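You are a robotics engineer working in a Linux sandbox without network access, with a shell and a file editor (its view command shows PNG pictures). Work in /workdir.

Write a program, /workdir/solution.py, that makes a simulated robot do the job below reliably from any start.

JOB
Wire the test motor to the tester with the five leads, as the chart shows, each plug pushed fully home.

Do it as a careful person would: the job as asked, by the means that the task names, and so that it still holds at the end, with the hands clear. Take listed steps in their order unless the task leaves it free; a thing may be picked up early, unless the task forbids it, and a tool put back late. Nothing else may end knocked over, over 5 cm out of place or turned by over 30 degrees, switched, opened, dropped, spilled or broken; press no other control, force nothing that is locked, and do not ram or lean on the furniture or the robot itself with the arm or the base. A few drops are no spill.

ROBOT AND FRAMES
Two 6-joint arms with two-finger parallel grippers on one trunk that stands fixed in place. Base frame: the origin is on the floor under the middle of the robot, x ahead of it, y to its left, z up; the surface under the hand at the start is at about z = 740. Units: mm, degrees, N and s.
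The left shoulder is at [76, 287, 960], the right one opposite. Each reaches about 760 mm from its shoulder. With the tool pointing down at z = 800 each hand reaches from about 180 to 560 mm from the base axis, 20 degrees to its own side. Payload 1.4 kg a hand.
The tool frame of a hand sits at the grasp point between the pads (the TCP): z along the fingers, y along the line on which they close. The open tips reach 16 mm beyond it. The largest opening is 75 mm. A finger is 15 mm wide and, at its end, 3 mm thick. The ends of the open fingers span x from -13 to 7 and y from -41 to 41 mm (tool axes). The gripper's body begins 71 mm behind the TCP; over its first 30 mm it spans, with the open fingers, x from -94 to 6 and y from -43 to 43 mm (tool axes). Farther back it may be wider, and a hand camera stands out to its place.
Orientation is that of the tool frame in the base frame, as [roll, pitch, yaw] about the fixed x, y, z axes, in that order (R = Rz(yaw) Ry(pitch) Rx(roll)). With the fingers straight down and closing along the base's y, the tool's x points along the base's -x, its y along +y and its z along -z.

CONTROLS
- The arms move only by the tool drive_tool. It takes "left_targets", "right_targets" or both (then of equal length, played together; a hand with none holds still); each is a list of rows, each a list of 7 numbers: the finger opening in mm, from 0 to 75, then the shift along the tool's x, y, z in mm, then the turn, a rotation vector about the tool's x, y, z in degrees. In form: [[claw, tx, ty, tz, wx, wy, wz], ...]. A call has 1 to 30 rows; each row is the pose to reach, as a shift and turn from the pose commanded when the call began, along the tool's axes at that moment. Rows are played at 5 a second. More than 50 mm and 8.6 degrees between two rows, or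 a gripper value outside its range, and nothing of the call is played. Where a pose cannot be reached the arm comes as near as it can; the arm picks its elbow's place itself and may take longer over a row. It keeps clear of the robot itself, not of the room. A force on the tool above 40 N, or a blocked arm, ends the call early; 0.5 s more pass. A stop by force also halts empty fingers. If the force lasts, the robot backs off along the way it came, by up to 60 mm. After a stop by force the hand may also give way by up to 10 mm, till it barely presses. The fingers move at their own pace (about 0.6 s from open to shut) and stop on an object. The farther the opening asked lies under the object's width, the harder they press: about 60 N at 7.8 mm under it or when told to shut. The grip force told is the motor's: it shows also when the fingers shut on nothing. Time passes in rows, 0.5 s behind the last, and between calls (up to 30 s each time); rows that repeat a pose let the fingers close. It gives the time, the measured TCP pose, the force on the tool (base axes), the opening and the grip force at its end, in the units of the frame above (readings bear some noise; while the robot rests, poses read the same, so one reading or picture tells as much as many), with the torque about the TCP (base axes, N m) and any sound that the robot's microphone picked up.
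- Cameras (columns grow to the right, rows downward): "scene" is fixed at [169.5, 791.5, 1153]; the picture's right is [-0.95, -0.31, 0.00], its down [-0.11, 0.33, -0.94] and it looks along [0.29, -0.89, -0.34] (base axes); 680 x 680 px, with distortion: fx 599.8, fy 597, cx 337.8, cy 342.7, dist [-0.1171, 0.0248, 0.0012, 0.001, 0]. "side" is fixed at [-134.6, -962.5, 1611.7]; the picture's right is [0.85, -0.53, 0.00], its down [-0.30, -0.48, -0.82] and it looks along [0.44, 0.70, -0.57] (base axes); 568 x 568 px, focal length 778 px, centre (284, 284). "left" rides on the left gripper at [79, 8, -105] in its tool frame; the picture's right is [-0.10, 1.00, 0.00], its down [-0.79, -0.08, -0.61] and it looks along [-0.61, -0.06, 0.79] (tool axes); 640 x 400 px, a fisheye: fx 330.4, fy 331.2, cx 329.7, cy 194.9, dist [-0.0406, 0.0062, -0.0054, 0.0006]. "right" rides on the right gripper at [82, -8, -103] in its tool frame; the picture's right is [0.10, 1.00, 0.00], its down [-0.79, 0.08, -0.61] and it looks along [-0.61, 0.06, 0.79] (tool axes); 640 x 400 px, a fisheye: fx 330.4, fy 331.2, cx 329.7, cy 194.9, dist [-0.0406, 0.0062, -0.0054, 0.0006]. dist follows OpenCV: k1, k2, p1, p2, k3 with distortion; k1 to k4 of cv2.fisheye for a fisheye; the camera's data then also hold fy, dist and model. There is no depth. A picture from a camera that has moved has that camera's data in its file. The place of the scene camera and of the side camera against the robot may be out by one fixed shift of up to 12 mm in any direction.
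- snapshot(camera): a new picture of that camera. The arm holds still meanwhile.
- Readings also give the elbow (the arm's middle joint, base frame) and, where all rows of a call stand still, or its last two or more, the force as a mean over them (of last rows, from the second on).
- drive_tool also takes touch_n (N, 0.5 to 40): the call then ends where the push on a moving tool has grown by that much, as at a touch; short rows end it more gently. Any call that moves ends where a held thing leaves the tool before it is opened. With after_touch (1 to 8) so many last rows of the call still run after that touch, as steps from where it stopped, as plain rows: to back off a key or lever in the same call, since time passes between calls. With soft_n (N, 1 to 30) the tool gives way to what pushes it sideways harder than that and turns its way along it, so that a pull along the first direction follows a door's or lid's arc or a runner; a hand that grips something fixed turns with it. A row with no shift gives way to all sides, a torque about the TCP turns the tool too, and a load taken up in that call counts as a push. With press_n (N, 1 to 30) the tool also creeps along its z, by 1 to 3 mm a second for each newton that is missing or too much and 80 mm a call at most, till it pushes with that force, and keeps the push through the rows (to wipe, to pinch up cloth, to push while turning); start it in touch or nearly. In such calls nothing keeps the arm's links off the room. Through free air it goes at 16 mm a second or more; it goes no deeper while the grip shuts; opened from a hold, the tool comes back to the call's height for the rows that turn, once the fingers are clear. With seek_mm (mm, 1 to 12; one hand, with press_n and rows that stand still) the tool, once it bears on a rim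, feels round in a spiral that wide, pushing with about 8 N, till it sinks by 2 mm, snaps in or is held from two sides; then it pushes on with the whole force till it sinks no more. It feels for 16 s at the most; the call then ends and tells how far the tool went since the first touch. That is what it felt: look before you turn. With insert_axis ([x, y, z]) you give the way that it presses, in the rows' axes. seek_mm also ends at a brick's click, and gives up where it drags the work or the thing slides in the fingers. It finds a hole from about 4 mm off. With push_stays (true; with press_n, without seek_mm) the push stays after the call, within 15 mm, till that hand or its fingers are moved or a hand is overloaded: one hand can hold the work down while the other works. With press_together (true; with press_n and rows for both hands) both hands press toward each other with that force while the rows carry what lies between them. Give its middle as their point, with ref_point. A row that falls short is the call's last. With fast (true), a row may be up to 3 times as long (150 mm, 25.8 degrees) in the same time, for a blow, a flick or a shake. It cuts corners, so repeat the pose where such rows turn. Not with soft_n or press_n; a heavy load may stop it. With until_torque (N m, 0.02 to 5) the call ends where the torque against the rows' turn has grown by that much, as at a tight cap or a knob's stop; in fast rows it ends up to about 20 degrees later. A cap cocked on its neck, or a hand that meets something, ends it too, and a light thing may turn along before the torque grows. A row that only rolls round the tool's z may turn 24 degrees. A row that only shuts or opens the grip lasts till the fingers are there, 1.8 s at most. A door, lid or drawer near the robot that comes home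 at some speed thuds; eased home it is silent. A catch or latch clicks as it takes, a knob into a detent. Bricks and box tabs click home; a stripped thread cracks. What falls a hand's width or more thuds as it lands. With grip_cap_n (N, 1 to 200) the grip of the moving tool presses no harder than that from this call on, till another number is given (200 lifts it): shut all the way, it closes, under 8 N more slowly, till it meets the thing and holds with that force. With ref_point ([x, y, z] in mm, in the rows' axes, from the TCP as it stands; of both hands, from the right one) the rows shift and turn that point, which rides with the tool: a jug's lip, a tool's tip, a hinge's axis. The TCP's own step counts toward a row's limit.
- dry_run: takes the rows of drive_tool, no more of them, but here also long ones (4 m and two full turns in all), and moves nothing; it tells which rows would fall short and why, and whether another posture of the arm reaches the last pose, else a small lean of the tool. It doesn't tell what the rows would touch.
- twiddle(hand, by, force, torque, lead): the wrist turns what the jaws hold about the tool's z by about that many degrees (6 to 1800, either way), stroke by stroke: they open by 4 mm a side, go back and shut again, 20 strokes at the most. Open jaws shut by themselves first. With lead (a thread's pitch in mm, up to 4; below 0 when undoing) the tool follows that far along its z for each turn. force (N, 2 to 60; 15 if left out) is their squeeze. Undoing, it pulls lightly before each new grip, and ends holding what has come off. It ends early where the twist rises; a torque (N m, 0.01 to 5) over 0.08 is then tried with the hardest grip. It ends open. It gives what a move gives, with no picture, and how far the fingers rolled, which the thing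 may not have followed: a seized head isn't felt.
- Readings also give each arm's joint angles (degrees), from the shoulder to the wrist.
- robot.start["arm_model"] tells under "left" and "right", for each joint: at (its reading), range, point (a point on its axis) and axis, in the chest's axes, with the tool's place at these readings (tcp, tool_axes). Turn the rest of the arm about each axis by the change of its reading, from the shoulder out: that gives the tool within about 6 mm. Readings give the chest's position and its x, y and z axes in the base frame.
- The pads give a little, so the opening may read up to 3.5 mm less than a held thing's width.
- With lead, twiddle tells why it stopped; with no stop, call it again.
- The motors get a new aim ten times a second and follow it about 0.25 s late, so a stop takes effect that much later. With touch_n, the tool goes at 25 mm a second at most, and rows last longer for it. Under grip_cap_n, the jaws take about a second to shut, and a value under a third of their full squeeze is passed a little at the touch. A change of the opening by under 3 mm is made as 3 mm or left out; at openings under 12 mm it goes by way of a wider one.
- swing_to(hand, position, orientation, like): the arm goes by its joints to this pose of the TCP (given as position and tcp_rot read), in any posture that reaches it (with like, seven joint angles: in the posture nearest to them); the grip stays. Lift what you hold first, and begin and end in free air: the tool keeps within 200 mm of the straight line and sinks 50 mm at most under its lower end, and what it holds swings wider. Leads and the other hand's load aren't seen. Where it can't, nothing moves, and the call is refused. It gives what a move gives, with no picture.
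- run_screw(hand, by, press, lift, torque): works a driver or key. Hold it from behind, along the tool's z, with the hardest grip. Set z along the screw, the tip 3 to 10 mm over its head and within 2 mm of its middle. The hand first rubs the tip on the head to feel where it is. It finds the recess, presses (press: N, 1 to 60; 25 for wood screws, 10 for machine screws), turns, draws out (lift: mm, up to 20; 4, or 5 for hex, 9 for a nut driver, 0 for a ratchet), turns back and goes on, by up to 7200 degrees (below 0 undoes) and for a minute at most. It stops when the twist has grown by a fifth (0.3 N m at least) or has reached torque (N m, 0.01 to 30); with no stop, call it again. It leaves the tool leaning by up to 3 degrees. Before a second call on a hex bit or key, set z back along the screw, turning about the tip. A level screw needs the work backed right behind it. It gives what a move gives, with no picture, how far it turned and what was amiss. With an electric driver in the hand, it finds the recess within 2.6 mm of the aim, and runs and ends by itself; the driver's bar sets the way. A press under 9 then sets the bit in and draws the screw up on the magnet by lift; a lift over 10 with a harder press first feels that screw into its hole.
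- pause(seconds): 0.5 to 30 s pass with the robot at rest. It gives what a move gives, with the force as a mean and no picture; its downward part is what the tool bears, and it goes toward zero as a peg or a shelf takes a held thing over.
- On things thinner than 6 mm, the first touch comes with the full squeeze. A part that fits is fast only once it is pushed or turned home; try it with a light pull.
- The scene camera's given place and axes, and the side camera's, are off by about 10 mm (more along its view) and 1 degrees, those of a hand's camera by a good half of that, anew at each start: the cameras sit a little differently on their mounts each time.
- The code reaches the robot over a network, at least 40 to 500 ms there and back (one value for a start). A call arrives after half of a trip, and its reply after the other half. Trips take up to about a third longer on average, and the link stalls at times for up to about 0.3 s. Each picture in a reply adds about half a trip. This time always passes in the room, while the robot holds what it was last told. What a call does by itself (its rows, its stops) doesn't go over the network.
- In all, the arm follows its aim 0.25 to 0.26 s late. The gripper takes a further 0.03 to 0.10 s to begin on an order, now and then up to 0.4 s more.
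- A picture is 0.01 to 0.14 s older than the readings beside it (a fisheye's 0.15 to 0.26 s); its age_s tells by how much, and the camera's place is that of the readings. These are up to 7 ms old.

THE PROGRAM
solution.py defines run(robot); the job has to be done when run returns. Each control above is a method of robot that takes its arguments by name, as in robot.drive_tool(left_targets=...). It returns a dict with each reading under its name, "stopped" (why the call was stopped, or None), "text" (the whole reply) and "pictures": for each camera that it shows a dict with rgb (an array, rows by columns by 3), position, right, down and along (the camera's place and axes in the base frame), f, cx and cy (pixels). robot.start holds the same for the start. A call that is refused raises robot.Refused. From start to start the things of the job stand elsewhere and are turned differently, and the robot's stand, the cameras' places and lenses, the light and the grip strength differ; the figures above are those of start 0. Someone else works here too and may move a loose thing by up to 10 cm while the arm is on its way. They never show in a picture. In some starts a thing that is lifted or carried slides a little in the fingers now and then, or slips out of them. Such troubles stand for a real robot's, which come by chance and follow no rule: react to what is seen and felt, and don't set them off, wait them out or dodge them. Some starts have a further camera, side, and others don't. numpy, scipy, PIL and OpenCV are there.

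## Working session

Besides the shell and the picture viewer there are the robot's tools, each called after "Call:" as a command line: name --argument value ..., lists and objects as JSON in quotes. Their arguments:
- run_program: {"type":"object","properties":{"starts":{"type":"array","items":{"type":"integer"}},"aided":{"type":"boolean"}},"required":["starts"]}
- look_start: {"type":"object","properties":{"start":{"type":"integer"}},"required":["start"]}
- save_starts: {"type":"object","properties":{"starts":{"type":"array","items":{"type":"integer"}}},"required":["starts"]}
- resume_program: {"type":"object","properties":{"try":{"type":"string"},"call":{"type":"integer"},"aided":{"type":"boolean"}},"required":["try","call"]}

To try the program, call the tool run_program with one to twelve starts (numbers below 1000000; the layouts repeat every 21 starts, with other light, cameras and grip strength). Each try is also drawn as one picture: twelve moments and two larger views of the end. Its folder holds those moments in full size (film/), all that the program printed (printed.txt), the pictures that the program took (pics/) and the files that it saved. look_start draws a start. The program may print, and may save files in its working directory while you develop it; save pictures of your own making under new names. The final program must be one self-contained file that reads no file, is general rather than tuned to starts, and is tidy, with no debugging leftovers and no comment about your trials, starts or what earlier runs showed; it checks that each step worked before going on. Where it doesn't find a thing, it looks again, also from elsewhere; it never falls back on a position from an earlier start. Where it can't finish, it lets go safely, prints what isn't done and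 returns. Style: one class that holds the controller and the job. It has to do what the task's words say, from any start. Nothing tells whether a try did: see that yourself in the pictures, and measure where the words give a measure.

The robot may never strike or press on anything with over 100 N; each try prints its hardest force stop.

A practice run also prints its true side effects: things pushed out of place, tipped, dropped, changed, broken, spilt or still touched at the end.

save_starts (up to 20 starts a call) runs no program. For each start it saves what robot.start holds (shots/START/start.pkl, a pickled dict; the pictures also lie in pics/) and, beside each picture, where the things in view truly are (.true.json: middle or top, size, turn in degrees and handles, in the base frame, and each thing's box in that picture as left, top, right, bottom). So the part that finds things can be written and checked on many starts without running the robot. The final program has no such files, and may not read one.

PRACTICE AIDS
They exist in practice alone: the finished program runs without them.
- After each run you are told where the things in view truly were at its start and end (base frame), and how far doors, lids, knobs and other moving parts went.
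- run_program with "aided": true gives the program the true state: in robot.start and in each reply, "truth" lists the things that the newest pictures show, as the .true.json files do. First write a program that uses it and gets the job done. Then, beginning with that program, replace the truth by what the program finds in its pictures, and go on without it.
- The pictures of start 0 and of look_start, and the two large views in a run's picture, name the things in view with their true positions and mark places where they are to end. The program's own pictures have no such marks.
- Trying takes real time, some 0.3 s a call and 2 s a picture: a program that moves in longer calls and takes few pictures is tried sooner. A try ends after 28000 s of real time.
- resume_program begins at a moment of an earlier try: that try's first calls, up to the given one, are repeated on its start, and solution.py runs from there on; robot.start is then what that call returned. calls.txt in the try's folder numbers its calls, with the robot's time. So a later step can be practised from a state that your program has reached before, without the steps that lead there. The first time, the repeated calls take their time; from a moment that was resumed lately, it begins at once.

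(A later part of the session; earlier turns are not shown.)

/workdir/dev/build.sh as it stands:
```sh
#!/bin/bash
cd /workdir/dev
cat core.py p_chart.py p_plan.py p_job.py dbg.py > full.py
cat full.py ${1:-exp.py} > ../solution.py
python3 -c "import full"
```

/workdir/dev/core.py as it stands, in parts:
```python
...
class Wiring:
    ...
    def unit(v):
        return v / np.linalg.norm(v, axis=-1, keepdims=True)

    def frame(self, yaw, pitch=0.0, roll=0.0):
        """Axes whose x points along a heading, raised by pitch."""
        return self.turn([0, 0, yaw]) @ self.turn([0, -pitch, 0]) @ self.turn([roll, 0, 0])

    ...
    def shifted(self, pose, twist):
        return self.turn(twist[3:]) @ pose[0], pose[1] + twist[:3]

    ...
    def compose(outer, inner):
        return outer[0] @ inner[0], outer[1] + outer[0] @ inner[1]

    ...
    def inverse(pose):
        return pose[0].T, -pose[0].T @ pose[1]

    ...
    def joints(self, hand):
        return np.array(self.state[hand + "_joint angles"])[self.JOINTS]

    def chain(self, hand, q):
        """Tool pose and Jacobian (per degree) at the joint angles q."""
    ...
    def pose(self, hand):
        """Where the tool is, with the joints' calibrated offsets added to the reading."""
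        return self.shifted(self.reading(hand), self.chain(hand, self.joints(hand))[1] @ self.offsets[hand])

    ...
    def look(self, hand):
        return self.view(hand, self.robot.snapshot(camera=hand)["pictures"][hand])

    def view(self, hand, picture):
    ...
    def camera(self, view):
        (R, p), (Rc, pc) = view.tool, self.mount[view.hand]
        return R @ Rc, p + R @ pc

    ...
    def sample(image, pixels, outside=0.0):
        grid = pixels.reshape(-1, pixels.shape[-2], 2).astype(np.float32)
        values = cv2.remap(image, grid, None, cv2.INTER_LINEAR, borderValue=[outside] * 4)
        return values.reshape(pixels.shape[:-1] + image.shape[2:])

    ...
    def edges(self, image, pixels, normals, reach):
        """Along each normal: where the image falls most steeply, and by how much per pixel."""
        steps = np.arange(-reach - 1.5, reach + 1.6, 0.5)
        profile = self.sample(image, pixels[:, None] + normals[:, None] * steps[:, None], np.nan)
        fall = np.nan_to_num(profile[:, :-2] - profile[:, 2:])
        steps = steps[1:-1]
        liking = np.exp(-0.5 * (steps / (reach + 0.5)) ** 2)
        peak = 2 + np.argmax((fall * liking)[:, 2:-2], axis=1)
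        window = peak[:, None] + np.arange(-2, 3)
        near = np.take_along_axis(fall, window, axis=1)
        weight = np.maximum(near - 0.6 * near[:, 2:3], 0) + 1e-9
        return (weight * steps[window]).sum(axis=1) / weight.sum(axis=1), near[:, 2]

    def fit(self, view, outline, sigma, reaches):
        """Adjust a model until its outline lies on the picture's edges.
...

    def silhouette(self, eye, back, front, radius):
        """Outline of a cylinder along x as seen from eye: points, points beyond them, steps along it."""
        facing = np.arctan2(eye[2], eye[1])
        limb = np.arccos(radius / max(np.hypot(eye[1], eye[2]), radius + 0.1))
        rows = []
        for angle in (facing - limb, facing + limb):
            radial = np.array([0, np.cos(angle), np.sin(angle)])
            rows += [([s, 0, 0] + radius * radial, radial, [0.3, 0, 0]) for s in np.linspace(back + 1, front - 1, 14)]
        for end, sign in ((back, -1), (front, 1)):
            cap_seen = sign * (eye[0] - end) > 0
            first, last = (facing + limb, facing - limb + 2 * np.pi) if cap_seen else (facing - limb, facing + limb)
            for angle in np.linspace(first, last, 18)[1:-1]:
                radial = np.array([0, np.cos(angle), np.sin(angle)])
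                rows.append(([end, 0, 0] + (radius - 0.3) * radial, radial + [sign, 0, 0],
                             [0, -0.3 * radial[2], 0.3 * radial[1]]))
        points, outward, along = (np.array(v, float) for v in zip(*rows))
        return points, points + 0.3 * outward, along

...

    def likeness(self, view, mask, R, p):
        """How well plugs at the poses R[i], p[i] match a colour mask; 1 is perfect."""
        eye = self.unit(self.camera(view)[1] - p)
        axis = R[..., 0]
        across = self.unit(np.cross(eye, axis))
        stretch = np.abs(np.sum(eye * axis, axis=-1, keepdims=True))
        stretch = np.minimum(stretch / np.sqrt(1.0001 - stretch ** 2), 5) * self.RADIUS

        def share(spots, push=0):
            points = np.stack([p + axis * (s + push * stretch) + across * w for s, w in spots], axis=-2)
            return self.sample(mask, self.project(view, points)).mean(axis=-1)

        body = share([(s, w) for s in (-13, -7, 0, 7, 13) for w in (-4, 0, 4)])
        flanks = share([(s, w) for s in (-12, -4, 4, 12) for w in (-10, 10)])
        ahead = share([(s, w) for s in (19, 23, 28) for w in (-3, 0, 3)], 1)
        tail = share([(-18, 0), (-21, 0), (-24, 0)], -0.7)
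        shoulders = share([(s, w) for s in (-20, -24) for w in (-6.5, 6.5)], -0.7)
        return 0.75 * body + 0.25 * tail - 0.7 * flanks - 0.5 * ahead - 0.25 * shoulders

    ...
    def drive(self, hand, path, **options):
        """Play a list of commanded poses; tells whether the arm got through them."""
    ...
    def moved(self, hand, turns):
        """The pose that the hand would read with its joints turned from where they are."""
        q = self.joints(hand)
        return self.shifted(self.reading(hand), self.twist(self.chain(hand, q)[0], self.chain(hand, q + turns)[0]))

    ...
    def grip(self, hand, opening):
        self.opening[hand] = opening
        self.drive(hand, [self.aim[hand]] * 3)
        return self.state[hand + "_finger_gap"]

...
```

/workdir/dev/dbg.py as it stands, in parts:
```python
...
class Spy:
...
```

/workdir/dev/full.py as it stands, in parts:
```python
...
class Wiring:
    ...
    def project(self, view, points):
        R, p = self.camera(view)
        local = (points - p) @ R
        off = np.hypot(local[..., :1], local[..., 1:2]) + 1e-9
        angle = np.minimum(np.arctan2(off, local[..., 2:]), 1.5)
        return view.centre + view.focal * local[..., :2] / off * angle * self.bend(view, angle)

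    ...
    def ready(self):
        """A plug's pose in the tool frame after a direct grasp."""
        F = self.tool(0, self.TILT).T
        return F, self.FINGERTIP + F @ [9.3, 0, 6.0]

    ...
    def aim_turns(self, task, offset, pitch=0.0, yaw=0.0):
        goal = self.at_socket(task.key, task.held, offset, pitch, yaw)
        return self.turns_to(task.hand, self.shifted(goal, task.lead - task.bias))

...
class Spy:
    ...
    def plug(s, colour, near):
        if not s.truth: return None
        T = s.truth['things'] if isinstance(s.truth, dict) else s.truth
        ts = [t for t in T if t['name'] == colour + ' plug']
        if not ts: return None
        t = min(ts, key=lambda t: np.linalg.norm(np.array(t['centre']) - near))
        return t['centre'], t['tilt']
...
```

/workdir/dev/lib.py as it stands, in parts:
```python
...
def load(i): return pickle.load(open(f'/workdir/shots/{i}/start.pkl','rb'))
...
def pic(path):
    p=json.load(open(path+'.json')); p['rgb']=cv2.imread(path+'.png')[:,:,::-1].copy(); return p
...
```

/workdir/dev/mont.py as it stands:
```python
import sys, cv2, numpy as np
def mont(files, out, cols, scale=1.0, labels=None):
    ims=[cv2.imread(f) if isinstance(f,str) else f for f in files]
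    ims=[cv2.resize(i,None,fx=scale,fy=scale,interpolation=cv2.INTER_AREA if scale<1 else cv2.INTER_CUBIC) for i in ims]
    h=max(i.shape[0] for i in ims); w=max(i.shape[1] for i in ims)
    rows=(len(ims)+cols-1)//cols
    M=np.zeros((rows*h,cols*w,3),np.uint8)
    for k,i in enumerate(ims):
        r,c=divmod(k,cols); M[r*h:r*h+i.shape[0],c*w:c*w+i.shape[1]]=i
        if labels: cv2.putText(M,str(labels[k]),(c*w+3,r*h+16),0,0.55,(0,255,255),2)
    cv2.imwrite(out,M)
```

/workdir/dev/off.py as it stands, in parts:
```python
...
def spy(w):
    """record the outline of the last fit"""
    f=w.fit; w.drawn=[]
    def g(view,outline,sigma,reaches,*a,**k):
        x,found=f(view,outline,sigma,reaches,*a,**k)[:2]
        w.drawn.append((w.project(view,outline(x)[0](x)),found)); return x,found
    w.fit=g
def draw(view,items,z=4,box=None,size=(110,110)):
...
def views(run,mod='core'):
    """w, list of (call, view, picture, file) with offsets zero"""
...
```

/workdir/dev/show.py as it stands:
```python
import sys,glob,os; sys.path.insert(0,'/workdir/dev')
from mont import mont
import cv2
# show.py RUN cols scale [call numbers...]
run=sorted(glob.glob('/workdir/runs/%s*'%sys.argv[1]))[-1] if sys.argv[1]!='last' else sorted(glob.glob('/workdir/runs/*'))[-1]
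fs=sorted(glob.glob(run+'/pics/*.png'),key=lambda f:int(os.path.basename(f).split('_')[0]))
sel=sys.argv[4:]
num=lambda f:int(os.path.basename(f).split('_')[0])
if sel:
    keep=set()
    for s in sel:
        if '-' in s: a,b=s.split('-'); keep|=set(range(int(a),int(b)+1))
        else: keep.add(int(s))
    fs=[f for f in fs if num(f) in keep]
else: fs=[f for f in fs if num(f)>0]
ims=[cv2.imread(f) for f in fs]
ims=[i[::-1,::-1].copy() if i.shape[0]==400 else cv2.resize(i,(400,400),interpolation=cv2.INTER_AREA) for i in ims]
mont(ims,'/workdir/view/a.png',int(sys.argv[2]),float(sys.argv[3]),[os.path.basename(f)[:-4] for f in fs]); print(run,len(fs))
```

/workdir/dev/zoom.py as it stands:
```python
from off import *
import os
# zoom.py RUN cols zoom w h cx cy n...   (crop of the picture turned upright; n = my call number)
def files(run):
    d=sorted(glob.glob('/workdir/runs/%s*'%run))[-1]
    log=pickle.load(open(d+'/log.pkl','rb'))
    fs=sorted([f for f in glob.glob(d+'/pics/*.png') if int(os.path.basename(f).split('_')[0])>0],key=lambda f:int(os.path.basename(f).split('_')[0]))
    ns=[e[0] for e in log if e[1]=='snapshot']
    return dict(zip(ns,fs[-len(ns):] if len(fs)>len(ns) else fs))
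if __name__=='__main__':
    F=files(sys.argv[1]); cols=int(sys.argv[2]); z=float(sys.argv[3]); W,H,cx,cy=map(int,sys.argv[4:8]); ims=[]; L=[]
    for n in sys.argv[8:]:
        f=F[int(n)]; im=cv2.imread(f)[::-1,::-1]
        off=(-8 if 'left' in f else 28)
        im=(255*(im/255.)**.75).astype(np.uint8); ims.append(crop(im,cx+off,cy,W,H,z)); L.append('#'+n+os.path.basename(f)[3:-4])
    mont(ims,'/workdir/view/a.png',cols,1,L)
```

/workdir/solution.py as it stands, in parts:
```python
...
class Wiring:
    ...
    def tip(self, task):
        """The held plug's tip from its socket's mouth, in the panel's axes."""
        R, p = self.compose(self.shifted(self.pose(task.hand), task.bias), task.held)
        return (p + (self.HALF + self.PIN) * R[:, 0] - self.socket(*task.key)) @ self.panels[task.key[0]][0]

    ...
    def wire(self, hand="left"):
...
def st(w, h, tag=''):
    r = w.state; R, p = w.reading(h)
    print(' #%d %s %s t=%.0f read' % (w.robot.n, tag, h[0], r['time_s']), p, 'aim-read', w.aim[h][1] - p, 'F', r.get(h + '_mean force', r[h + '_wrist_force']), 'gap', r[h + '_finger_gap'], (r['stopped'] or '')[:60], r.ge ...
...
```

```bash
cd /workdir && cat dev/lib.py | sed -n 1,48p; cat > dev/rerun.py <<'EOF'
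"""Replay a run's own solution.py offline against its log; stop before call N+1 and hand back the stack's locals."""
from off import *
from zoom import files
import os, types, copy
class Halt(BaseException): pass
def rerun(run,N,src=None,hook=None):
    d=sorted(glob.glob('/workdir/runs/%s*'%run))[-1]; s=int(d.split('start')[-1].split('_')[0])
    log={e[0]:e for e in pickle.load(open(d+'/log.pkl','rb'))}; F=files(run)
    m=types.ModuleType('sol'); exec(compile(open(src or d+'/solution.py').read(),'sol','exec'),m.__dict__)
    ck=pickle.load(open(d+'/ck.pkl','rb')); n0=max(n for n in ck if n<=N)
    m.Wiring.note=lambda *a:None
    class R:
        Refused=ZeroDivisionError; n=n0
        def __getattr__(s,name):
            def call(**k):
                if s.n==N:
                    f=sys._getframe(); st=[]
                    while f: st.append((f.f_code.co_name,dict(f.f_locals))); f=f.f_back
                    e=Halt(); e.stack=st; raise e
                s.n+=1; e=log[s.n]; assert e[1]==name,(s.n,e[1],name)
                r=dict(e[3])
                if 'refused' in r: raise ZeroDivisionError
                if name=='snapshot': r['pictures']={k['camera']:pic(F[s.n][:-4])}
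                return r
            return call
    dd,extra=pickle.loads(ck[n0]); w=m.Wiring.__new__(m.Wiring); w.__dict__.update(dd); w.sightings=[]; w.robot=R()
    if hook: hook(w)
    try: w.wire(**extra)
    except Halt as e: return w,e.stack,d
def checkpoint(run,N):
    w,stack,d=rerun(run,N)
    extra={}
    for name,l in stack:
        for k in ('task','offset','hand','colour','key','held'):
            if k in l and k not in extra: extra[k]=l[k]
    dd={k:v for k,v in w.__dict__.items() if k not in('robot','sightings') and not callable(v)}
    dd['state']={k:v for k,v in dd['state'].items() if k!='pictures'}
    os.makedirs('/workdir/cks',exist_ok=True); pickle.dump((dd,extra),open('/workdir/cks/%s_%d.pkl'%(run,N),'wb'))
    return w,extra
if __name__=='__main__':
    for n in sys.argv[2:]:
        w,extra=checkpoint(sys.argv[1],int(n)); print(n,list(extra),w.tip(extra['task']) if 'task' in extra else '')
EOF
cd dev && python3 rerun.py 021 49 468 503; python3 - <<'EOF'
import pickle,numpy as np
log=pickle.load(open('/workdir/runs/021_start0/log.pkl','rb'))
for e in log:
    if e[0] in (50,51,470):
        print(e[0],{k:(np.round(v,1).tolist() if 'targets' in k else v) for k,v in e[2].items()}); print('\n'.join(l for l in e[3]['text'].split('\n') if not l.startswith(('left_','chest')) or e[0]==470))
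EOF
```

```text
import numpy as np, cv2, pickle, json, glob
from scipy.spatial.transform import Rotation as Rot
def rpy(a): return Rot.from_euler('xyz',a,degrees=True).as_matrix()
def rv(v): return Rot.from_rotvec(v,degrees=True).as_matrix()
def load(i): return pickle.load(open(f'/workdir/shots/{i}/start.pkl','rb'))
def camR(p):
    R=np.array([p['right'],p['down'],p['along']],float).T
    u,_,vt=np.linalg.svd(R); return u@vt
def Kof(p): return np.array([[p['f'],0,p['cx']],[0,p.get('fy',p['f']),p['cy']],[0,0,1.]])
def proj(p,X,R=None,t=None):
    R=camR(p) if R is None else R; t=np.array(p['position']) if t is None else t
    Y=(np.atleast_2d(X)-t)@R
    if p.get('model')=='fisheye':
        r=np.hypot(Y[:,0],Y[:,1])+1e-12; th=np.arctan2(r,Y[:,2]); k=p['dist']
        d=th*(1+k[0]*th**2+k[1]*th**4+k[2]*th**6+k[3]*th**8)
        return np.c_[p['cx']+p['f']*d*Y[:,0]/r,p['cy']+p['fy']*d*Y[:,1]/r]
    return cv2.projectPoints(Y,np.zeros(3),np.zeros(3),Kof(p),np.array(p.get('dist',[0]*5),float))[0][:,0]
def rays(p,uv):
    uv=np.atleast_2d(np.array(uv,float))
    if p.get('model')=='fisheye':
        x=(uv[:,0]-p['cx'])/p['f']; y=(uv[:,1]-p['cy'])/p['fy']; d=np.hypot(x,y)+1e-12; th=d.copy(); k=p['dist']
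        for _ in range(10): th=d/(1+k[0]*th**2+k[1]*th**4+k[2]*th**6+k[3]*th**8)
        return np.c_[np.sin(th)*x/d,np.sin(th)*y/d,np.cos(th)]
    q=cv2.undistortPoints(uv[:,None],Kof(p),np.array(p.get('dist',[0]*5),float))[:,0]
    q=np.c_[q,np.ones(len(q))]; return q/np.linalg.norm(q,axis=1)[:,None]
def fk(m,q):
    R=np.eye(3); t=np.zeros(3); pts=[]
    for a,at,pt,ax in zip(q,m['at'],m['point'],m['axis']):
        pt=np.array(pt); pts.append(R@pt+t+[0,0,960])
        if not any(ax): continue
        Rj=rv(np.array(ax)/np.linalg.norm(ax)*(a-at)); t=t+R@(pt-Rj@pt); R=R@Rj
    return R@np.array(m['tool_axes']).T, R@np.array(m['tcp'])+t+[0,0,960], pts
def ik(m,R,p,q0=None):
    from scipy.optimize import least_squares
    idx=[0,1,3,4,5,6]; rg=np.array(m['range'])[idx]
    q0=np.array(m['at'] if q0 is None else q0,float)
    def f(x):
        q=np.zeros(7); q[idx]=x; Rq,pq,_=fk(m,q)
        return np.r_[pq-p,200*Rot.from_matrix(Rq@R.T).as_rotvec()]
    r=least_squares(f,np.clip(q0[idx],rg[:,0]+.1,rg[:,1]-.1),bounds=(rg[:,0],rg[:,1]))
    q=np.zeros(7); q[idx]=r.x; return q,np.linalg.norm(r.fun)
def toolR(yaw,tilt,roll=0):
    return rv([0,0,yaw])@rv([roll,0,0])@rv([0,-tilt,0])@np.diag([-1.,1,-1])
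def pic(path):
    p=json.load(open(path+'.json')); p['rgb']=cv2.imread(path+'.png')[:,:,::-1].copy(); return p
def crop(img,x,y,w,h,z):
    M=np.array([[z,0,-(x-w/2)*z],[0,z,-(y-h/2)*z]],float)
    return cv2.warpAffine(img,M,(int(w*z),int(h*z)),flags=cv2.INTER_CUBIC)
49 ['hand', 'task', 'offset', 'colour', 'key', 'held'] [17.3 -0.8  2. ]
468 ['hand', 'task', 'offset', 'colour', 'key', 'held'] [18.8  2.3  1.6]
503 ['hand', 'task', 'offset', 'colour', 'key', 'held'] [17.9 -4.4  1.3]
50 {'right_targets': [[0.0, -8.9, 0.4, 0.9, -0.1, -1.7, 0.1], [0.0, -17.8, 0.8, 1.8, -0.1, -3.4, 0.2], [0.0, -26.7, 1.2, 2.7, -0.2, -5.1, 0.3], [0.0, -26.7, 1.2, 2.7, -0.2, -5.1, 0.3]]}
time_s: 96.4
right_position: [502.1, -275.8, 804.8]
right_tcp_rot: [179.6, 39.7, 178.4]
right_wrist_force: [1.8, 0.9, -2.9]
right_torque: [-0.05, 0.0, -0.03]
right_finger_gap: 11.5
right_grip_force: 60.0
right_joint angles: [3.8, 27.7, 0.0, 120.3, -7.6, 93.0, 4.2]
right_elbow: [202.0, -289.8, 1194.0]
right joints allow a turn about the tool's z of: [110.0, -120.0]
stops so far: 1
stopped in row 4 (right hand): the arm was blocked; the commanded pose is now the measured one
51 {'right_targets': [[0.0, 0.0, 0.0, 0.0, 0.0, 0.0, 0.0], [0.0, 0.0, 0.0, 0.0, 0.0, 0.0, 0.0], [0.0, 0.0, 0.0, 0.0, 0.0, 0.0, 0.0], [0.0, 0.0, 0.0, 0.0, 0.0, 0.0, 0.0], [0.0, 0.0, 0.0, 0.0, 0.0, 0.0, 0.0], [0.0, 0.0, 0.0, 0.0, 0.0, 0.0, 0.0], [0.0, 0.0, 0.0, 0.0, 0.0, 0.0, 0.0], [0.0, 0.0, 0.0, 0.0, 0.0, 0.0, 0.0], [0.0, 0.0, 0.0, 0.0, 0.0, 0.0, 0.0], [0.0, 0.0, 0.0, 0.0, 0.0, 0.0, 0.0]], 'press_n': 26, 'insert_axis': [-0.7691255175939502, 0.02222887544385206, 0.6387110577423406], 'push_stays': True}
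time_s: 99.3
right_position: [507.2, -276.5, 801.2]
right_tcp_rot: [-179.4, 29.1, 179.0]
right_wrist_force: [-16.8, 0.5, 13.4]
right_mean force: [-13.59, 0.08, 9.0]
right_still pressing with: 26
right_torque: [-0.01, -0.36, 0.02]
right_finger_gap: 11.5
right_grip_force: 60.3
right_joint angles: [3.7, 33.4, 0.0, 106.3, 11.4, 92.9, 4.1]
right_elbow: [225.1, -289.0, 1180.2]
right joints allow a turn about the tool's z of: [110.0, -120.0]
stops so far: 1
470 {'left_targets': [[0.0, 0.0, 0.0, 0.0, 0.0, 0.0, 0.0], [0.0, 0.0, 0.0, 0.0, 0.0, 0.0, 0.0], [0.0, 0.0, 0.0, 0.0, 0.0, 0.0, 0.0], [0.0, 0.0, 0.0, 0.0, 0.0, 0.0, 0.0], [0.0, 0.0, 0.0, 0.0, 0.0, 0.0, 0.0], [0.0, 0.0, 0.0, 0.0, 0.0, 0.0, 0.0], [0.0, 0.0, 0.0, 0.0, 0.0, 0.0, 0.0], [0.0, 0.0, 0.0, 0.0, 0.0, 0.0, 0.0], [0.0, 0.0, 0.0, 0.0, 0.0, 0.0, 0.0], [0.0, 0.0, 0.0, 0.0, 0.0, 0.0, 0.0]], 'press_n': 26, 'insert_axis': [-0.7870269476681683, 0.058534120469185755, 0.6141354414011823], 'push_stays': True}
time_s: 958.7
left_position: [500.9, 130.3, 801.9]
left_tcp_rot: [179.2, 32.5, 176.2]
left_wrist_force: [-28.8, 6.9, 12.1]
left_mean force: [-20.32, 3.53, 7.68]
left_still pressing with: 26
left_torque: [-1.4, -3.92, -0.22]
left_finger_gap: 11.5
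left_grip_force: 60.1
left_joint angles: [23.5, 36.6, 0.0, 101.4, 11.2, 101.2, 16.8]
left_elbow: [223.0, 229.1, 1172.0]
right_position: [264.9, -488.9, 957.7]
right_tcp_rot: [-177.2, 9.3, 178.4]
right_wrist_force: [0.4, 0.1, -0.2]
right_mean force: [0.15, -0.1, 0.12]
right_torque: [0.0, -0.01, 0.0]
right_finger_gap: 0.0
right_grip_force: 40.9
right_joint angles: [-39.3, 0.8, 0.0, 108.0, 62.2, 86.5, -37.2]
right_elbow: [77.9, -315.0, 1224.1]
left joints allow a turn about the tool's z of: [130.0, -100.0]
chest position: [-0.7, 0.1, 960.0]
chest axes: [[1.0, 0.0, 0.001], [0.0, 1.0, -0.0001], [-0.001, 0.0001, 1.0]]
stops so far: 7, the hardest at 40 N
```

```bash
cd /workdir && cat > dev/e_push.py <<'EOF'

def ff(w,task,offset,force,pitch=0,yaw=0):
    hand=task.hand; push=force*w.panels[task.key[0]][0][:,0]
    turns=w.aim_turns(task,offset,pitch,yaw)
    (R,_),J=w.chain(hand,w.joints(hand)+turns)
    lever=R@(task.held[1]+31*task.held[0][:,0])
    tq=np.degrees(J[:3]).T@push+J[3:].T@np.cross(lever,push)
    return w.moved(hand,turns+task.drag*(force>0)+tq/w.STIFFNESS)
def rep(w,task,tag):
    w.look(task.hand); r=w.state
    print(tag,'t',r['time_s'],'tip',w.tip(task),r.get('heard'),(r['stopped'] or '')[:50],'F',r[task.hand+'_wrist_force'],w.describe(task.colour,w.compose(w.shifted(w.pose(task.hand),task.bias),task.held)))
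def run(robot):
    robot=Spy(robot); d,e=pickle.load(open('/workdir/cks/021_49.pkl','rb'))
    w=Wiring.__new__(Wiring); w.__dict__.update(d); w.robot=robot; robot.w=w; robot.n=49; w.sightings=[]
    task=e['task']; o=e['offset'].copy(); o[0]=18; h=task.hand
    rep(w,task,'start')
    path=[ff(w,task,o,f) for f in (16,20,22,22,17,12,7,2,0,0)]
    w.drive(h,path); rep(w,task,'pulse')
    w.grip(h,26); rep(w,task,'open')
EOF
dev/build.sh e_push.py
```

```text
(no output)
```

Call:
resume_program --try "021_start0" --call 49 --aided true

```text
start 0: the program ran to its end; ended at 101 s after 5 calls; force stops 0; side effects: none; picture: runs/022_start0/film.png
truly, at the start (base frame, mm): brown lead middle [423.0, -13.0, 742.0]; brown plug middle [426.0, 261.0, 746.0], turned -20.0 degrees; brown plug middle [421.0, -287.0, 746.0], turned -18.0 degrees; blue lead middle [363.0, -181.0, 743.0]; blue plug middle [283.0, 81.0, 747.0], turned -167.0 degrees; blue plug middle [429.0, -448.0, 746.0], turned 7.0 degrees; green lead middle [480.0, -40.0, 742.0]; green plug middle [472.0, 234.0, 746.0], turned -4.0 degrees; green plug middle [488.0, -314.0, 746.0], turned -166.0 degrees; red lead middle [315.0, 57.0, 742.0]; red plug middle [316.0, 330.0, 746.0], turned -149.0 degrees; red plug middle [322.0, -215.0, 746.0], turned 2.0 degrees; yellow lead middle [402.0, 74.0, 743.0]; yellow plug middle [409.0, 346.0, 746.0], turned -158.0 degrees; yellow plug middle [456.0, -189.0, 747.0], turned 122.0 degrees
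truly, at the end (base frame, mm): brown lead middle [423.0, -13.0, 742.0]; brown plug middle [426.0, 261.0, 746.0], turned -21.0 degrees; brown plug middle [421.0, -287.0, 746.0], turned -15.0 degrees; blue lead middle [363.0, -181.0, 743.0]; blue plug middle [283.0, 81.0, 747.0], turned -167.0 degrees; blue plug middle [429.0, -448.0, 746.0], turned 7.0 degrees; green lead middle [440.0, -63.0, 752.0]; green plug middle [471.0, 206.0, 747.0], turned 172.0 degrees; green plug middle [514.0, -277.0, 785.0], turned 57.0 degrees; red lead middle [315.0, 57.0, 742.0]; red plug middle [316.0, 330.0, 746.0], turned -149.0 degrees; red plug middle [322.0, -215.0, 746.0], turned 2.0 degrees; yellow lead middle [402.0, 74.0, 743.0]; yellow plug middle [409.0, 346.0, 746.0], turned -19.0 degrees; yellow plug middle [456.0, -188.0, 747.0], turned -154.0 degrees; yellow t-shirt middle [525.0, -686.0, 775.0], its own corners (two of the hem, then the upper outer ends) [[530.0, -606.0, 742.0], [548.0, -682.0, 741.0], [427.0, -703.0, 741.0], [598.0, -626.0, 743.0]], the middle of its top edge [472.0, -778.0, 742.0], 17% lying open
start t 94.2 tip [17.3 -0.8  2. ] None  F [-14.4, 0.1, 0.3] (508 -278 787 y0 p0.5) T(515 -277 786 t89)
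pulse t 97.8 tip [14.3  0.3 -0.3] None  F [-0.2, 1.0, -2.9] (505 -277 785 y0 p-0.6) T(515 -277 786 t88)
open t 100.2 tip [14.6  0.4 -0.1] None  F [0.5, -0.4, -0.8] (506 -277 785 y0 p-0.5) T(514 -277 785 t90)
```

```bash
cd /workdir && python3 - <<'EOF'
s=open('dev/e_push.py').read()
s=s[:s.index("    path=[ff")]+'''    for f,hold,pitch in ((18,3,0),(22,3,0),(22,3,2),(22,3,-2),(26,3,0)):
        up=[x for x in (5,9,13,17,21,25) if x<f]
        path=[ff(w,task,o,x,pitch) for x in up+[f]*hold]
        if f==18: path=path[2:]
        ok=w.drive(h,path); rep(w,task,'hold %d %d'%(f,pitch))
        if ok: w.drive(h,[ff(w,task,o,x,pitch) for x in up[::-1]+[0,0]]); rep(w,task,'down')
        if w.snapped: break
    w.grip(h,26); rep(w,task,'open')
'''
open('dev/e_push.py','w').write(s)
EOF
dev/build.sh e_push.py
```

```text
(no output)
```

Call:
resume_program --try "021_start0" --call 49 --aided true

```text
start 0: the program ran to its end; ended at 104 s after 7 calls; force stops 0; side effects: none; picture: runs/023_start0/film.png
truly, at the start (base frame, mm): brown lead middle [423.0, -13.0, 742.0]; brown plug middle [426.0, 261.0, 746.0], turned -20.0 degrees; brown plug middle [421.0, -287.0, 746.0], turned -18.0 degrees; blue lead middle [363.0, -181.0, 743.0]; blue plug middle [283.0, 81.0, 747.0], turned -167.0 degrees; blue plug middle [429.0, -448.0, 746.0], turned 7.0 degrees; green lead middle [480.0, -40.0, 742.0]; green plug middle [472.0, 234.0, 746.0], turned -4.0 degrees; green plug middle [488.0, -314.0, 746.0], turned -166.0 degrees; red lead middle [315.0, 57.0, 742.0]; red plug middle [316.0, 330.0, 746.0], turned -149.0 degrees; red plug middle [322.0, -215.0, 746.0], turned 2.0 degrees; yellow lead middle [402.0, 74.0, 743.0]; yellow plug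 middle [409.0, 346.0, 746.0], turned -158.0 degrees; yellow plug middle [456.0, -189.0, 747.0], turned 122.0 degrees
truly, at the end (base frame, mm): brown lead middle [423.0, -13.0, 742.0]; brown plug middle [426.0, 261.0, 746.0], turned -21.0 degrees; brown plug middle [421.0, -287.0, 746.0], turned -16.0 degrees; blue lead middle [363.0, -181.0, 743.0]; blue plug middle [283.0, 81.0, 747.0], turned -167.0 degrees; blue plug middle [429.0, -448.0, 746.0], turned 7.0 degrees; green lead middle [441.0, -63.0, 752.0]; green plug middle [471.0, 206.0, 747.0], turned 172.0 degrees; green plug middle [519.0, -277.0, 785.0], turned -125.0 degrees; red lead middle [315.0, 57.0, 742.0]; red plug middle [316.0, 330.0, 746.0], turned -149.0 degrees; red plug middle [322.0, -215.0, 746.0], turned 2.0 degrees; yellow lead middle [402.0, 74.0, 743.0]; yellow plug middle [409.0, 346.0, 746.0], turned -47.0 degrees; yellow plug middle [456.0, -188.0, 747.0], turned -153.0 degrees; yellow t-shirt middle [525.0, -686.0, 775.0], its own corners (two of the hem, then the upper outer ends) [[530.0, -606.0, 742.0], [548.0, -682.0, 741.0], [427.0, -703.0, 741.0], [598.0, -626.0, 743.0]], the middle of its top edge [472.0, -778.0, 742.0], 17% lying open
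start t 94.2 tip [17.3 -0.8  2. ] None  F [-14.4, 0.1, 0.3] (508 -278 787 y0 p0.5) T(515 -277 786 t89)
hold 18 0 t 97.2 tip [15.1  0.2 -0.1] None stopped in row 5 (right hand): the arm was blocked F [1.7, 1.5, -4.0] (506 -277 785 y0 p-0.4) T(516 -277 786 t88)
hold 22 0 t 100.9 tip [18.2  0.1  0. ] snap stopped in row 8 (right hand): the arm was blocked F [3.5, -0.5, -5.7] (509 -277 785 y0 p0.1) T(519 -277 785 t89)
open t 103.2 tip [20.5 -0.3  1.5] None  F [0.0, 0.0, -1.1] (512 -277 786 y0 p0.7) T(519 -277 785 t90)
```

```bash
cd /workdir
cat > dev/t8.py <<'EOF'
from off import *
import re
run=sys.argv[1]
w,V=views(run,'full'); d=sorted(glob.glob('/workdir/runs/%s*'%run))[-1]
ck=pickle.load(open(d+'/ck.pkl','rb')); dd,_=pickle.loads(ck[min(ck)])
for k in('offsets','mount','gain','panels','labels'): setattr(w,k,dd[k])
V={v.n:v for v in V}
for v in V.values(): v.tool=w.shifted(v.reading,v.jacobian@w.offsets[v.hand])
items=[]; colour=None
for l in open(d+'/notes.txt'):
    n=int(l.split()[0][1:]); t=l.split()[1]
    if t=='PLAN': colour=l.split()[2]
    if t in('spot','held','sight') and n in V: items.append((t,n,colour,l.strip()))
pickle.dump((w.__dict__|{'robot':None},V,items),open('/workdir/cks/v%s.pkl'%run,'wb'))
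EOF
cd dev && python3 t8.py 021 && cat > t9.py <<'EOF'
from off import *
import full
dd,V,items=pickle.load(open('/workdir/cks/v021.pkl','rb')); w=full.Wiring.__new__(full.Wiring); w.__dict__.update(dd)
ims=[];L=[]
for n,c in ((40,'green'),(42,'green'),(77,'green'),(79,'green'),(146,'blue'),(148,'blue'),(175,'brown'),(177,'brown'),(294,'yellow'),(296,'yellow'),(453,'blue'),(488,'red')):
    v=V[n]; P=w.compose(v.tool,w.ready()); c0=w.project(v,P[1][None]-8*P[0][:,0])[0]
    im=draw(v,[],4,c0,(64,84)); ims.append(im); L.append(str(n))
mont(ims,'/workdir/view/a.png',6,1,L)
EOF
python3 t9.py
```

```text
(no output)
```

View /workdir/view/a.png

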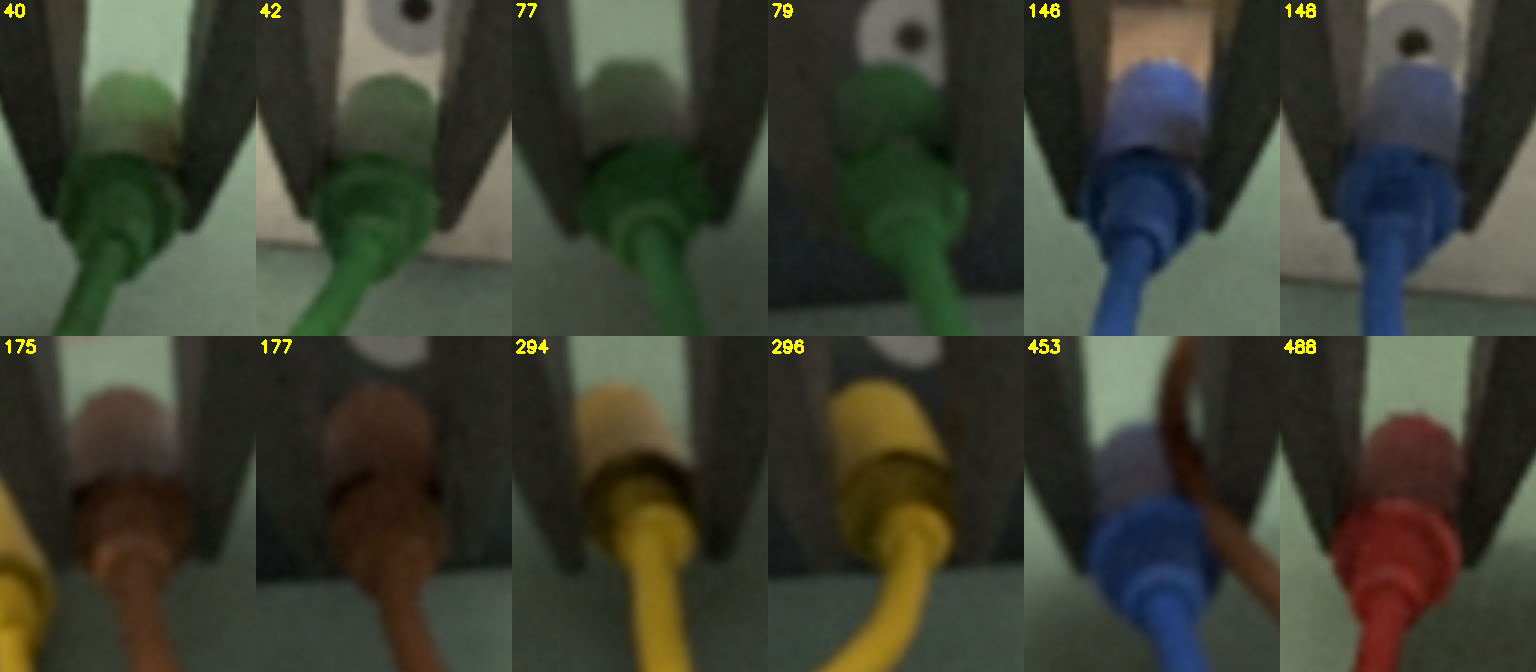

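```bash
cd /workdir/dev && python3 - <<'EOF'
s=open('core.py').read()
s=s.replace('''        """Along each normal: where the image falls most steeply, and by how much per pixel."""
        steps = np.arange(-reach - 1.5, reach + 1.6, 0.5)
        profile = self.sample(image, pixels[:, None] + normals[:, None] * steps[:, None], np.nan)
        fall = np.nan_to_num(profile[:, :-2] - profile[:, 2:])
''','''        """Along each normal: where the image falls (or its colour changes) most steeply, and by how much per pixel."""
        steps = np.arange(-reach - 1.5, reach + 1.6, 0.5)
        profile = self.sample(image, pixels[:, None] + normals[:, None] * steps[:, None], np.nan)
        fall = np.nan_to_num(profile[:, :-2] - profile[:, 2:])
        fall = fall if image.ndim == 2 else np.linalg.norm(fall, axis=2)
''')
a=s.index('    def silhouette('); b=s.index('    def likeness(')
s=s[:a]+'''    def silhouette(self, eye):
        """Edges of a plug's body as seen from eye, in the plug's axes: points, points beyond them, steps along them."""
        facing = np.arctan2(eye[2], eye[1])
        limb = np.arccos(self.RADIUS / max(np.hypot(eye[1], eye[2]), self.RADIUS + 0.1))
        rows = []
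        for angle in (facing - limb, facing + limb):
            radial = np.array([0, np.cos(angle), np.sin(angle)])
            rows += [([s, 0, 0] + self.RADIUS * radial, radial, [0.3, 0, 0]) for s in np.linspace(-14, 14, 12)]
        for sign in (-1, 1):
            end_seen = sign * eye[0] > self.HALF
            for angle in np.radians(np.arange(5, 360, 10)):
                radial = np.array([0, np.cos(facing + angle), np.sin(facing + angle)])
                near_side = np.cos(angle) > np.cos(limb)
                if near_side != end_seen or (end_seen and abs(self.unit(eye)[0]) > 0.8):
                    rows.append(([sign * self.HALF, 0, 0] + (self.RADIUS - 0.2) * radial, radial + [sign * (not near_side or not end_seen), 0, 0],
                                 [0, -0.3 * radial[2], 0.3 * radial[1]]))
        points, outward, along = (np.array(v, float) for v in zip(*rows))
        return points, points + 0.3 * outward, along

    def tint(self, view, colour):
        """An image that is high where a colour shows, in light and in shade."""
        return np.log(view.rgb + 15) @ np.array(self.COLOURS[colour][3], np.float32)

    def fit_plug(self, view, colour, plug, sigma, reaches=(3, 2, 2)):
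        """Refine a plug's pose (x towards the pin, origin amid the body); sigma is for xyz, pitch and yaw.

        Returns the pose and the share of its edges that were found."""
        image = np.dstack([np.log(view.rgb + 15), 2 * self.tint(view, colour)])

        def posed(x):
            return plug[0] @ self.frame(x[4], x[3]), plug[1] + plug[0] @ x[:3]

        def outline(x):
            R, p = posed(x)
            points, beyond, along = self.silhouette(R.T @ (self.camera(view)[1] - p))
            return lambda y: points @ posed(y)[0].T + posed(y)[1], beyond @ R.T + p, along @ R.T, image, 0.07

        x, found = self.fit(view, outline, np.array(sigma, float), reaches)
        return posed(x), found.mean()

    def match_plug(self, view, colour, plugs):
        """How well the edges of plugs at nearly the same place show in a picture, each with its colour on the inside."""
        R, p = plugs[len(plugs) // 2]
        points, beyond, along = self.silhouette(R.T @ (self.camera(view)[1] - p))
        pixels, outer, further = (self.project(view, np.array([v @ R.T + p for R, p in plugs])) for v in (points, beyond, points + along))
        normals = self.unit(further - pixels)[..., ::-1] * [1, -1]
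        normals *= np.sign(np.sum((outer - pixels) * normals, axis=2, keepdims=True))
        image = np.dstack([np.log(view.rgb + 15), self.tint(view, colour)])
        step = self.sample(image, pixels - 1.5 * normals) - self.sample(image, pixels + 1.5 * normals)
        return (np.minimum(np.linalg.norm(step[..., :3], axis=2), 0.4) + 2 * np.clip(step[..., 3], -0.2, 0.2)).mean(axis=1)

'''+s[b:]
open('core.py','w').write(s)
EOF
./build.sh; cat > t9.py <<'EOF'
from off import *
import full,re,itertools,time
dd,V,items=pickle.load(open('/workdir/cks/v021.pkl','rb')); w=full.Wiring.__new__(full.Wiring); w.__dict__.update(dd); spy(w)
ims=[];L=[]
for t,n,c,l in items:
    if t!='held': continue
    v=V[n]; P=w.compose(v.tool,w.ready()); c0=w.project(v,P[1][None]-8*P[0][:,0])[0]
    t0=time.time()
    cands=[(P[0]@w.frame(0,pitch),P[1]+P[0]@[0,y,z]) for pitch in(-6,-3,0,3,6) for y in(-1,0,1) for z in np.arange(-7,7.1,.7)]
    sc=w.match_plug(v,c,cands); b=cands[np.argmax(sc)]
    p,f=w.fit_plug(v,c,b,(3,.7,1,1.5,1.5))
    print(n,c,'%.2f %.2f'%(sc.max(),f),w.describe_held(w.compose(w.inverse(v.tool),b)),w.describe_held(w.compose(w.inverse(v.tool),p)),l.split('held')[1],'%.2f'%(time.time()-t0))
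    im=draw(v,w.drawn[-1:],4,c0,(56,74)); ims.append(im); L.append(str(n))
mont(ims,'/workdir/view/a.png',7,1,L)
EOF
python3 t9.py
```

```text
40 green 0.59 0.68 [9.3 1.  3.2] [-0. -0.] [9.2 0.6 3.7] [-0.3 -0.6]  0.25 [8.5 0.3 3.3] [-0.1  1.3] 0.05
42 green 0.59 0.68 [ 9.3 -0.   3.2] [ 0. -3.] [7.7 0.5 4.1] [ 0.4 -1.4]  0.25 [9.3 0.4 2.9] [-0.1  0.6] 0.04
77 green 0.54 0.74 [9.3 0.  4.6] [0. 0.] [10.9 -0.3  4.5] [-0.3  0. ]  0.20 [10.  0.  4.] [ 0.2 -0.4] 0.04
79 green 0.58 0.71 [ 9.3 -0.   4.6] [-0. -0.] [9.6 0.  4.3] [1.2 0.6]  0.43 [10.2 -0.2  4.3] [0.8 0.4] 0.04
111 yellow 0.74 0.79 [9.3 0.  4.6] [ 0. -0.] [10.3  0.4  4.9] [0.1 0.5]  0.73 [8.9 0.2 5.3] [-0.2  0.6] 0.04
113 yellow 0.75 0.79 [9.3 0.  4.6] [ 0. -0.] [10.4  0.4  4.7] [0.2 0.2]  0.75 [9.4 0.3 5.1] [-0.3  0.9] 0.04
146 blue 0.71 0.75 [9.3 0.  5.3] [-0.  3.] [8.4 0.3 5.2] [-0.1  1.1]  0.55 [6.9 0.4 5.3] [0.1 1.9] 0.04
148 blue 0.67 0.74 [9.3 1.  4.6] [-0. -0.] [7.9 0.6 5.2] [0.3 0.5]  0.38 [7.4 0.3 5.1] [-0.4  1.5] 0.04
175 brown 0.56 0.59 [9.3 0.  5.3] [-0.  0.] [11.1 -0.3  5.1] [-0.7  0.5]  0.35 [ 9.3 -0.2  5.9] [-0.5  0.3] 0.04
177 brown 0.56 0.75 [ 9.3 -0.   5.3] [-0.  3.] [13.3 -0.3  4.4] [-0.7  4.5]  0.47 [ 9.  -0.1  6.1] [-0.3  0.8] 0.04
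206 brown 0.65 0.87 [9.3 0.  5.3] [-0. -0.] [7.9 0.5 5.6] [ 0.5 -1.4]  0.77 [9.5 0.4 4.6] [ 0.2 -0.1] 0.04
208 brown 0.60 0.74 [9.3 0.  6. ] [-0.  0.] [7.3 0.2 6.2] [-0.3  0.2]  0.52 [9.  0.5 4.6] [ 0.4 -0.1] 0.04
294 yellow 0.57 0.51 [9.3 0.  6.7] [-0. -3.] [12.  -0.2  5.9] [ 0.4 -1.6]  0.43 [12.8 -0.1  6.4] [ 0.4 -0.6] 0.04
296 yellow 0.71 0.72 [9.3 0.  6.7] [ 0. -3.] [13.5  0.3  5.9] [ 1.9 -0.7]  0.57 [14.1  0.2  5.6] [ 1.5 -0.3] 0.04
328 red 0.73 0.80 [9.3 1.  3.2] [0. 0.] [9.3 0.6 3.9] [-0.4  0.1]  0.70 [8.  0.4 4.3] [-0.5  1.1] 0.04
330 red 0.69 0.62 [9.3 0.  3.2] [ 0. -0.] [8.7 0.4 4. ] [-0.1 -0.2]  0.47 [7.  0.3 4.4] [-0.6  1.4] 0.04
453 blue 0.61 0.49 [9.3 1.  1.1] [-0. -6.] [10.3  0.5  1.1] [ 0.  -4.3]  0.27 [11.   0.3  0.8] [0.  0.4] 0.04
455 blue 0.58 0.54 [9.3 0.  0.4] [ 0. -6.] [9.2 0.2 1. ] [-1.  -5.7]  0.28 [9.9 0.1 0.7] [-0.1  0.4] 0.04
488 red 0.71 0.64 [9.3 1.  2.5] [-0.  3.] [8.  0.7 2.7] [-0.2  1.8]  0.52 [6.6 0.5 3.3] [-0.2  2.5] 0.04
490 red 0.70 0.71 [9.3 1.  2.5] [-0.  0.] [6.  0.5 4.1] [-0.5  0.1]  0.78 [6.8 0.5 3.2] [-0.2  2.1] 0.04
```

View /workdir/view/a.png

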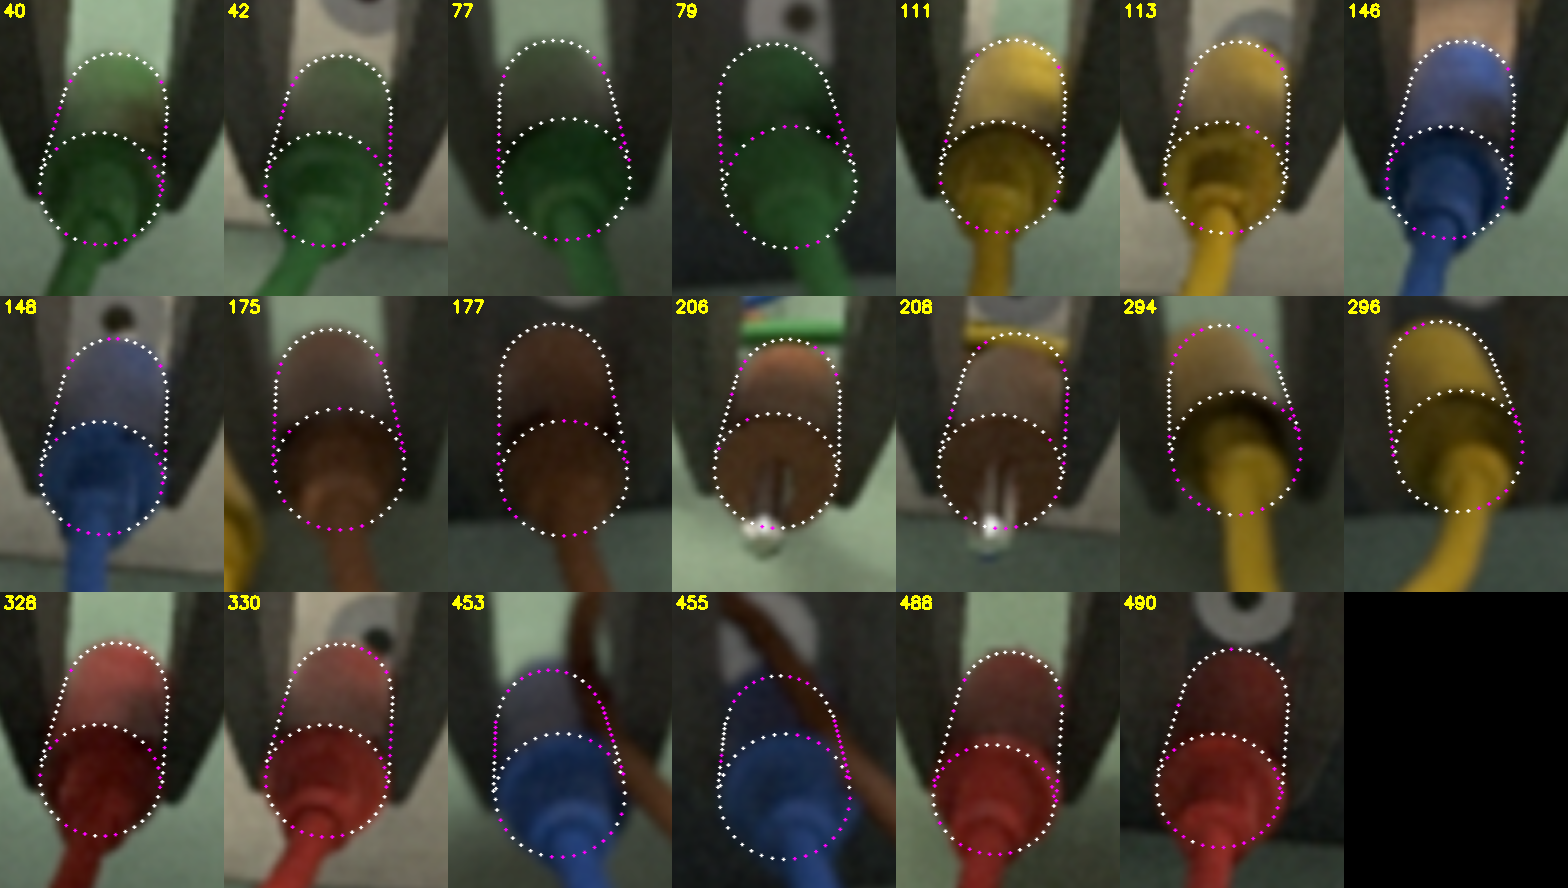

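```bash
cd /workdir/dev && cat > t10.py <<'EOF'
from off import *
import full
dd,V,items=pickle.load(open('/workdir/cks/v021.pkl','rb')); w=full.Wiring.__new__(full.Wiring); w.__dict__.update(dd); spy(w)
ims=[];L=[]
for n in sorted(V):
    v=V[n]
    if v.hand=='right' and n in (32,58,101,102,134,135,163,164,196,197,198,201):
        c0=w.project(v,np.array([[407,-284,746.5]]))[0]
        ims.append(draw(v,[],4,c0,(90,70))); L.append(str(n))
print([n for n in V if 28<n<240])
mont(ims,'/workdir/view/a.png',4,1,L)
EOF
python3 t10.py; python3 show.py 2>/dev/null; ls ../shots/2/pics
```

```text
[30, 32, 35, 40, 42, 44, 53, 56, 58, 61, 64, 66, 68, 71, 77, 79, 81, 83, 85, 87, 95, 98, 100, 102, 105, 111, 113, 115, 117, 119, 121, 129, 132, 134, 137, 140, 146, 148, 150, 158, 161, 163, 166, 169, 175, 177, 179, 181, 183, 191, 194, 196, 198, 201, 206, 208, 210, 212, 214, 216, 225, 228, 230, 233, 236]
000_left.json
000_left.png
000_left.true.json
000_right.json
000_right.png
000_right.true.json
000_scene.json
000_scene.png
000_scene.true.json
000_side.json
000_side.png
000_side.true.json
```

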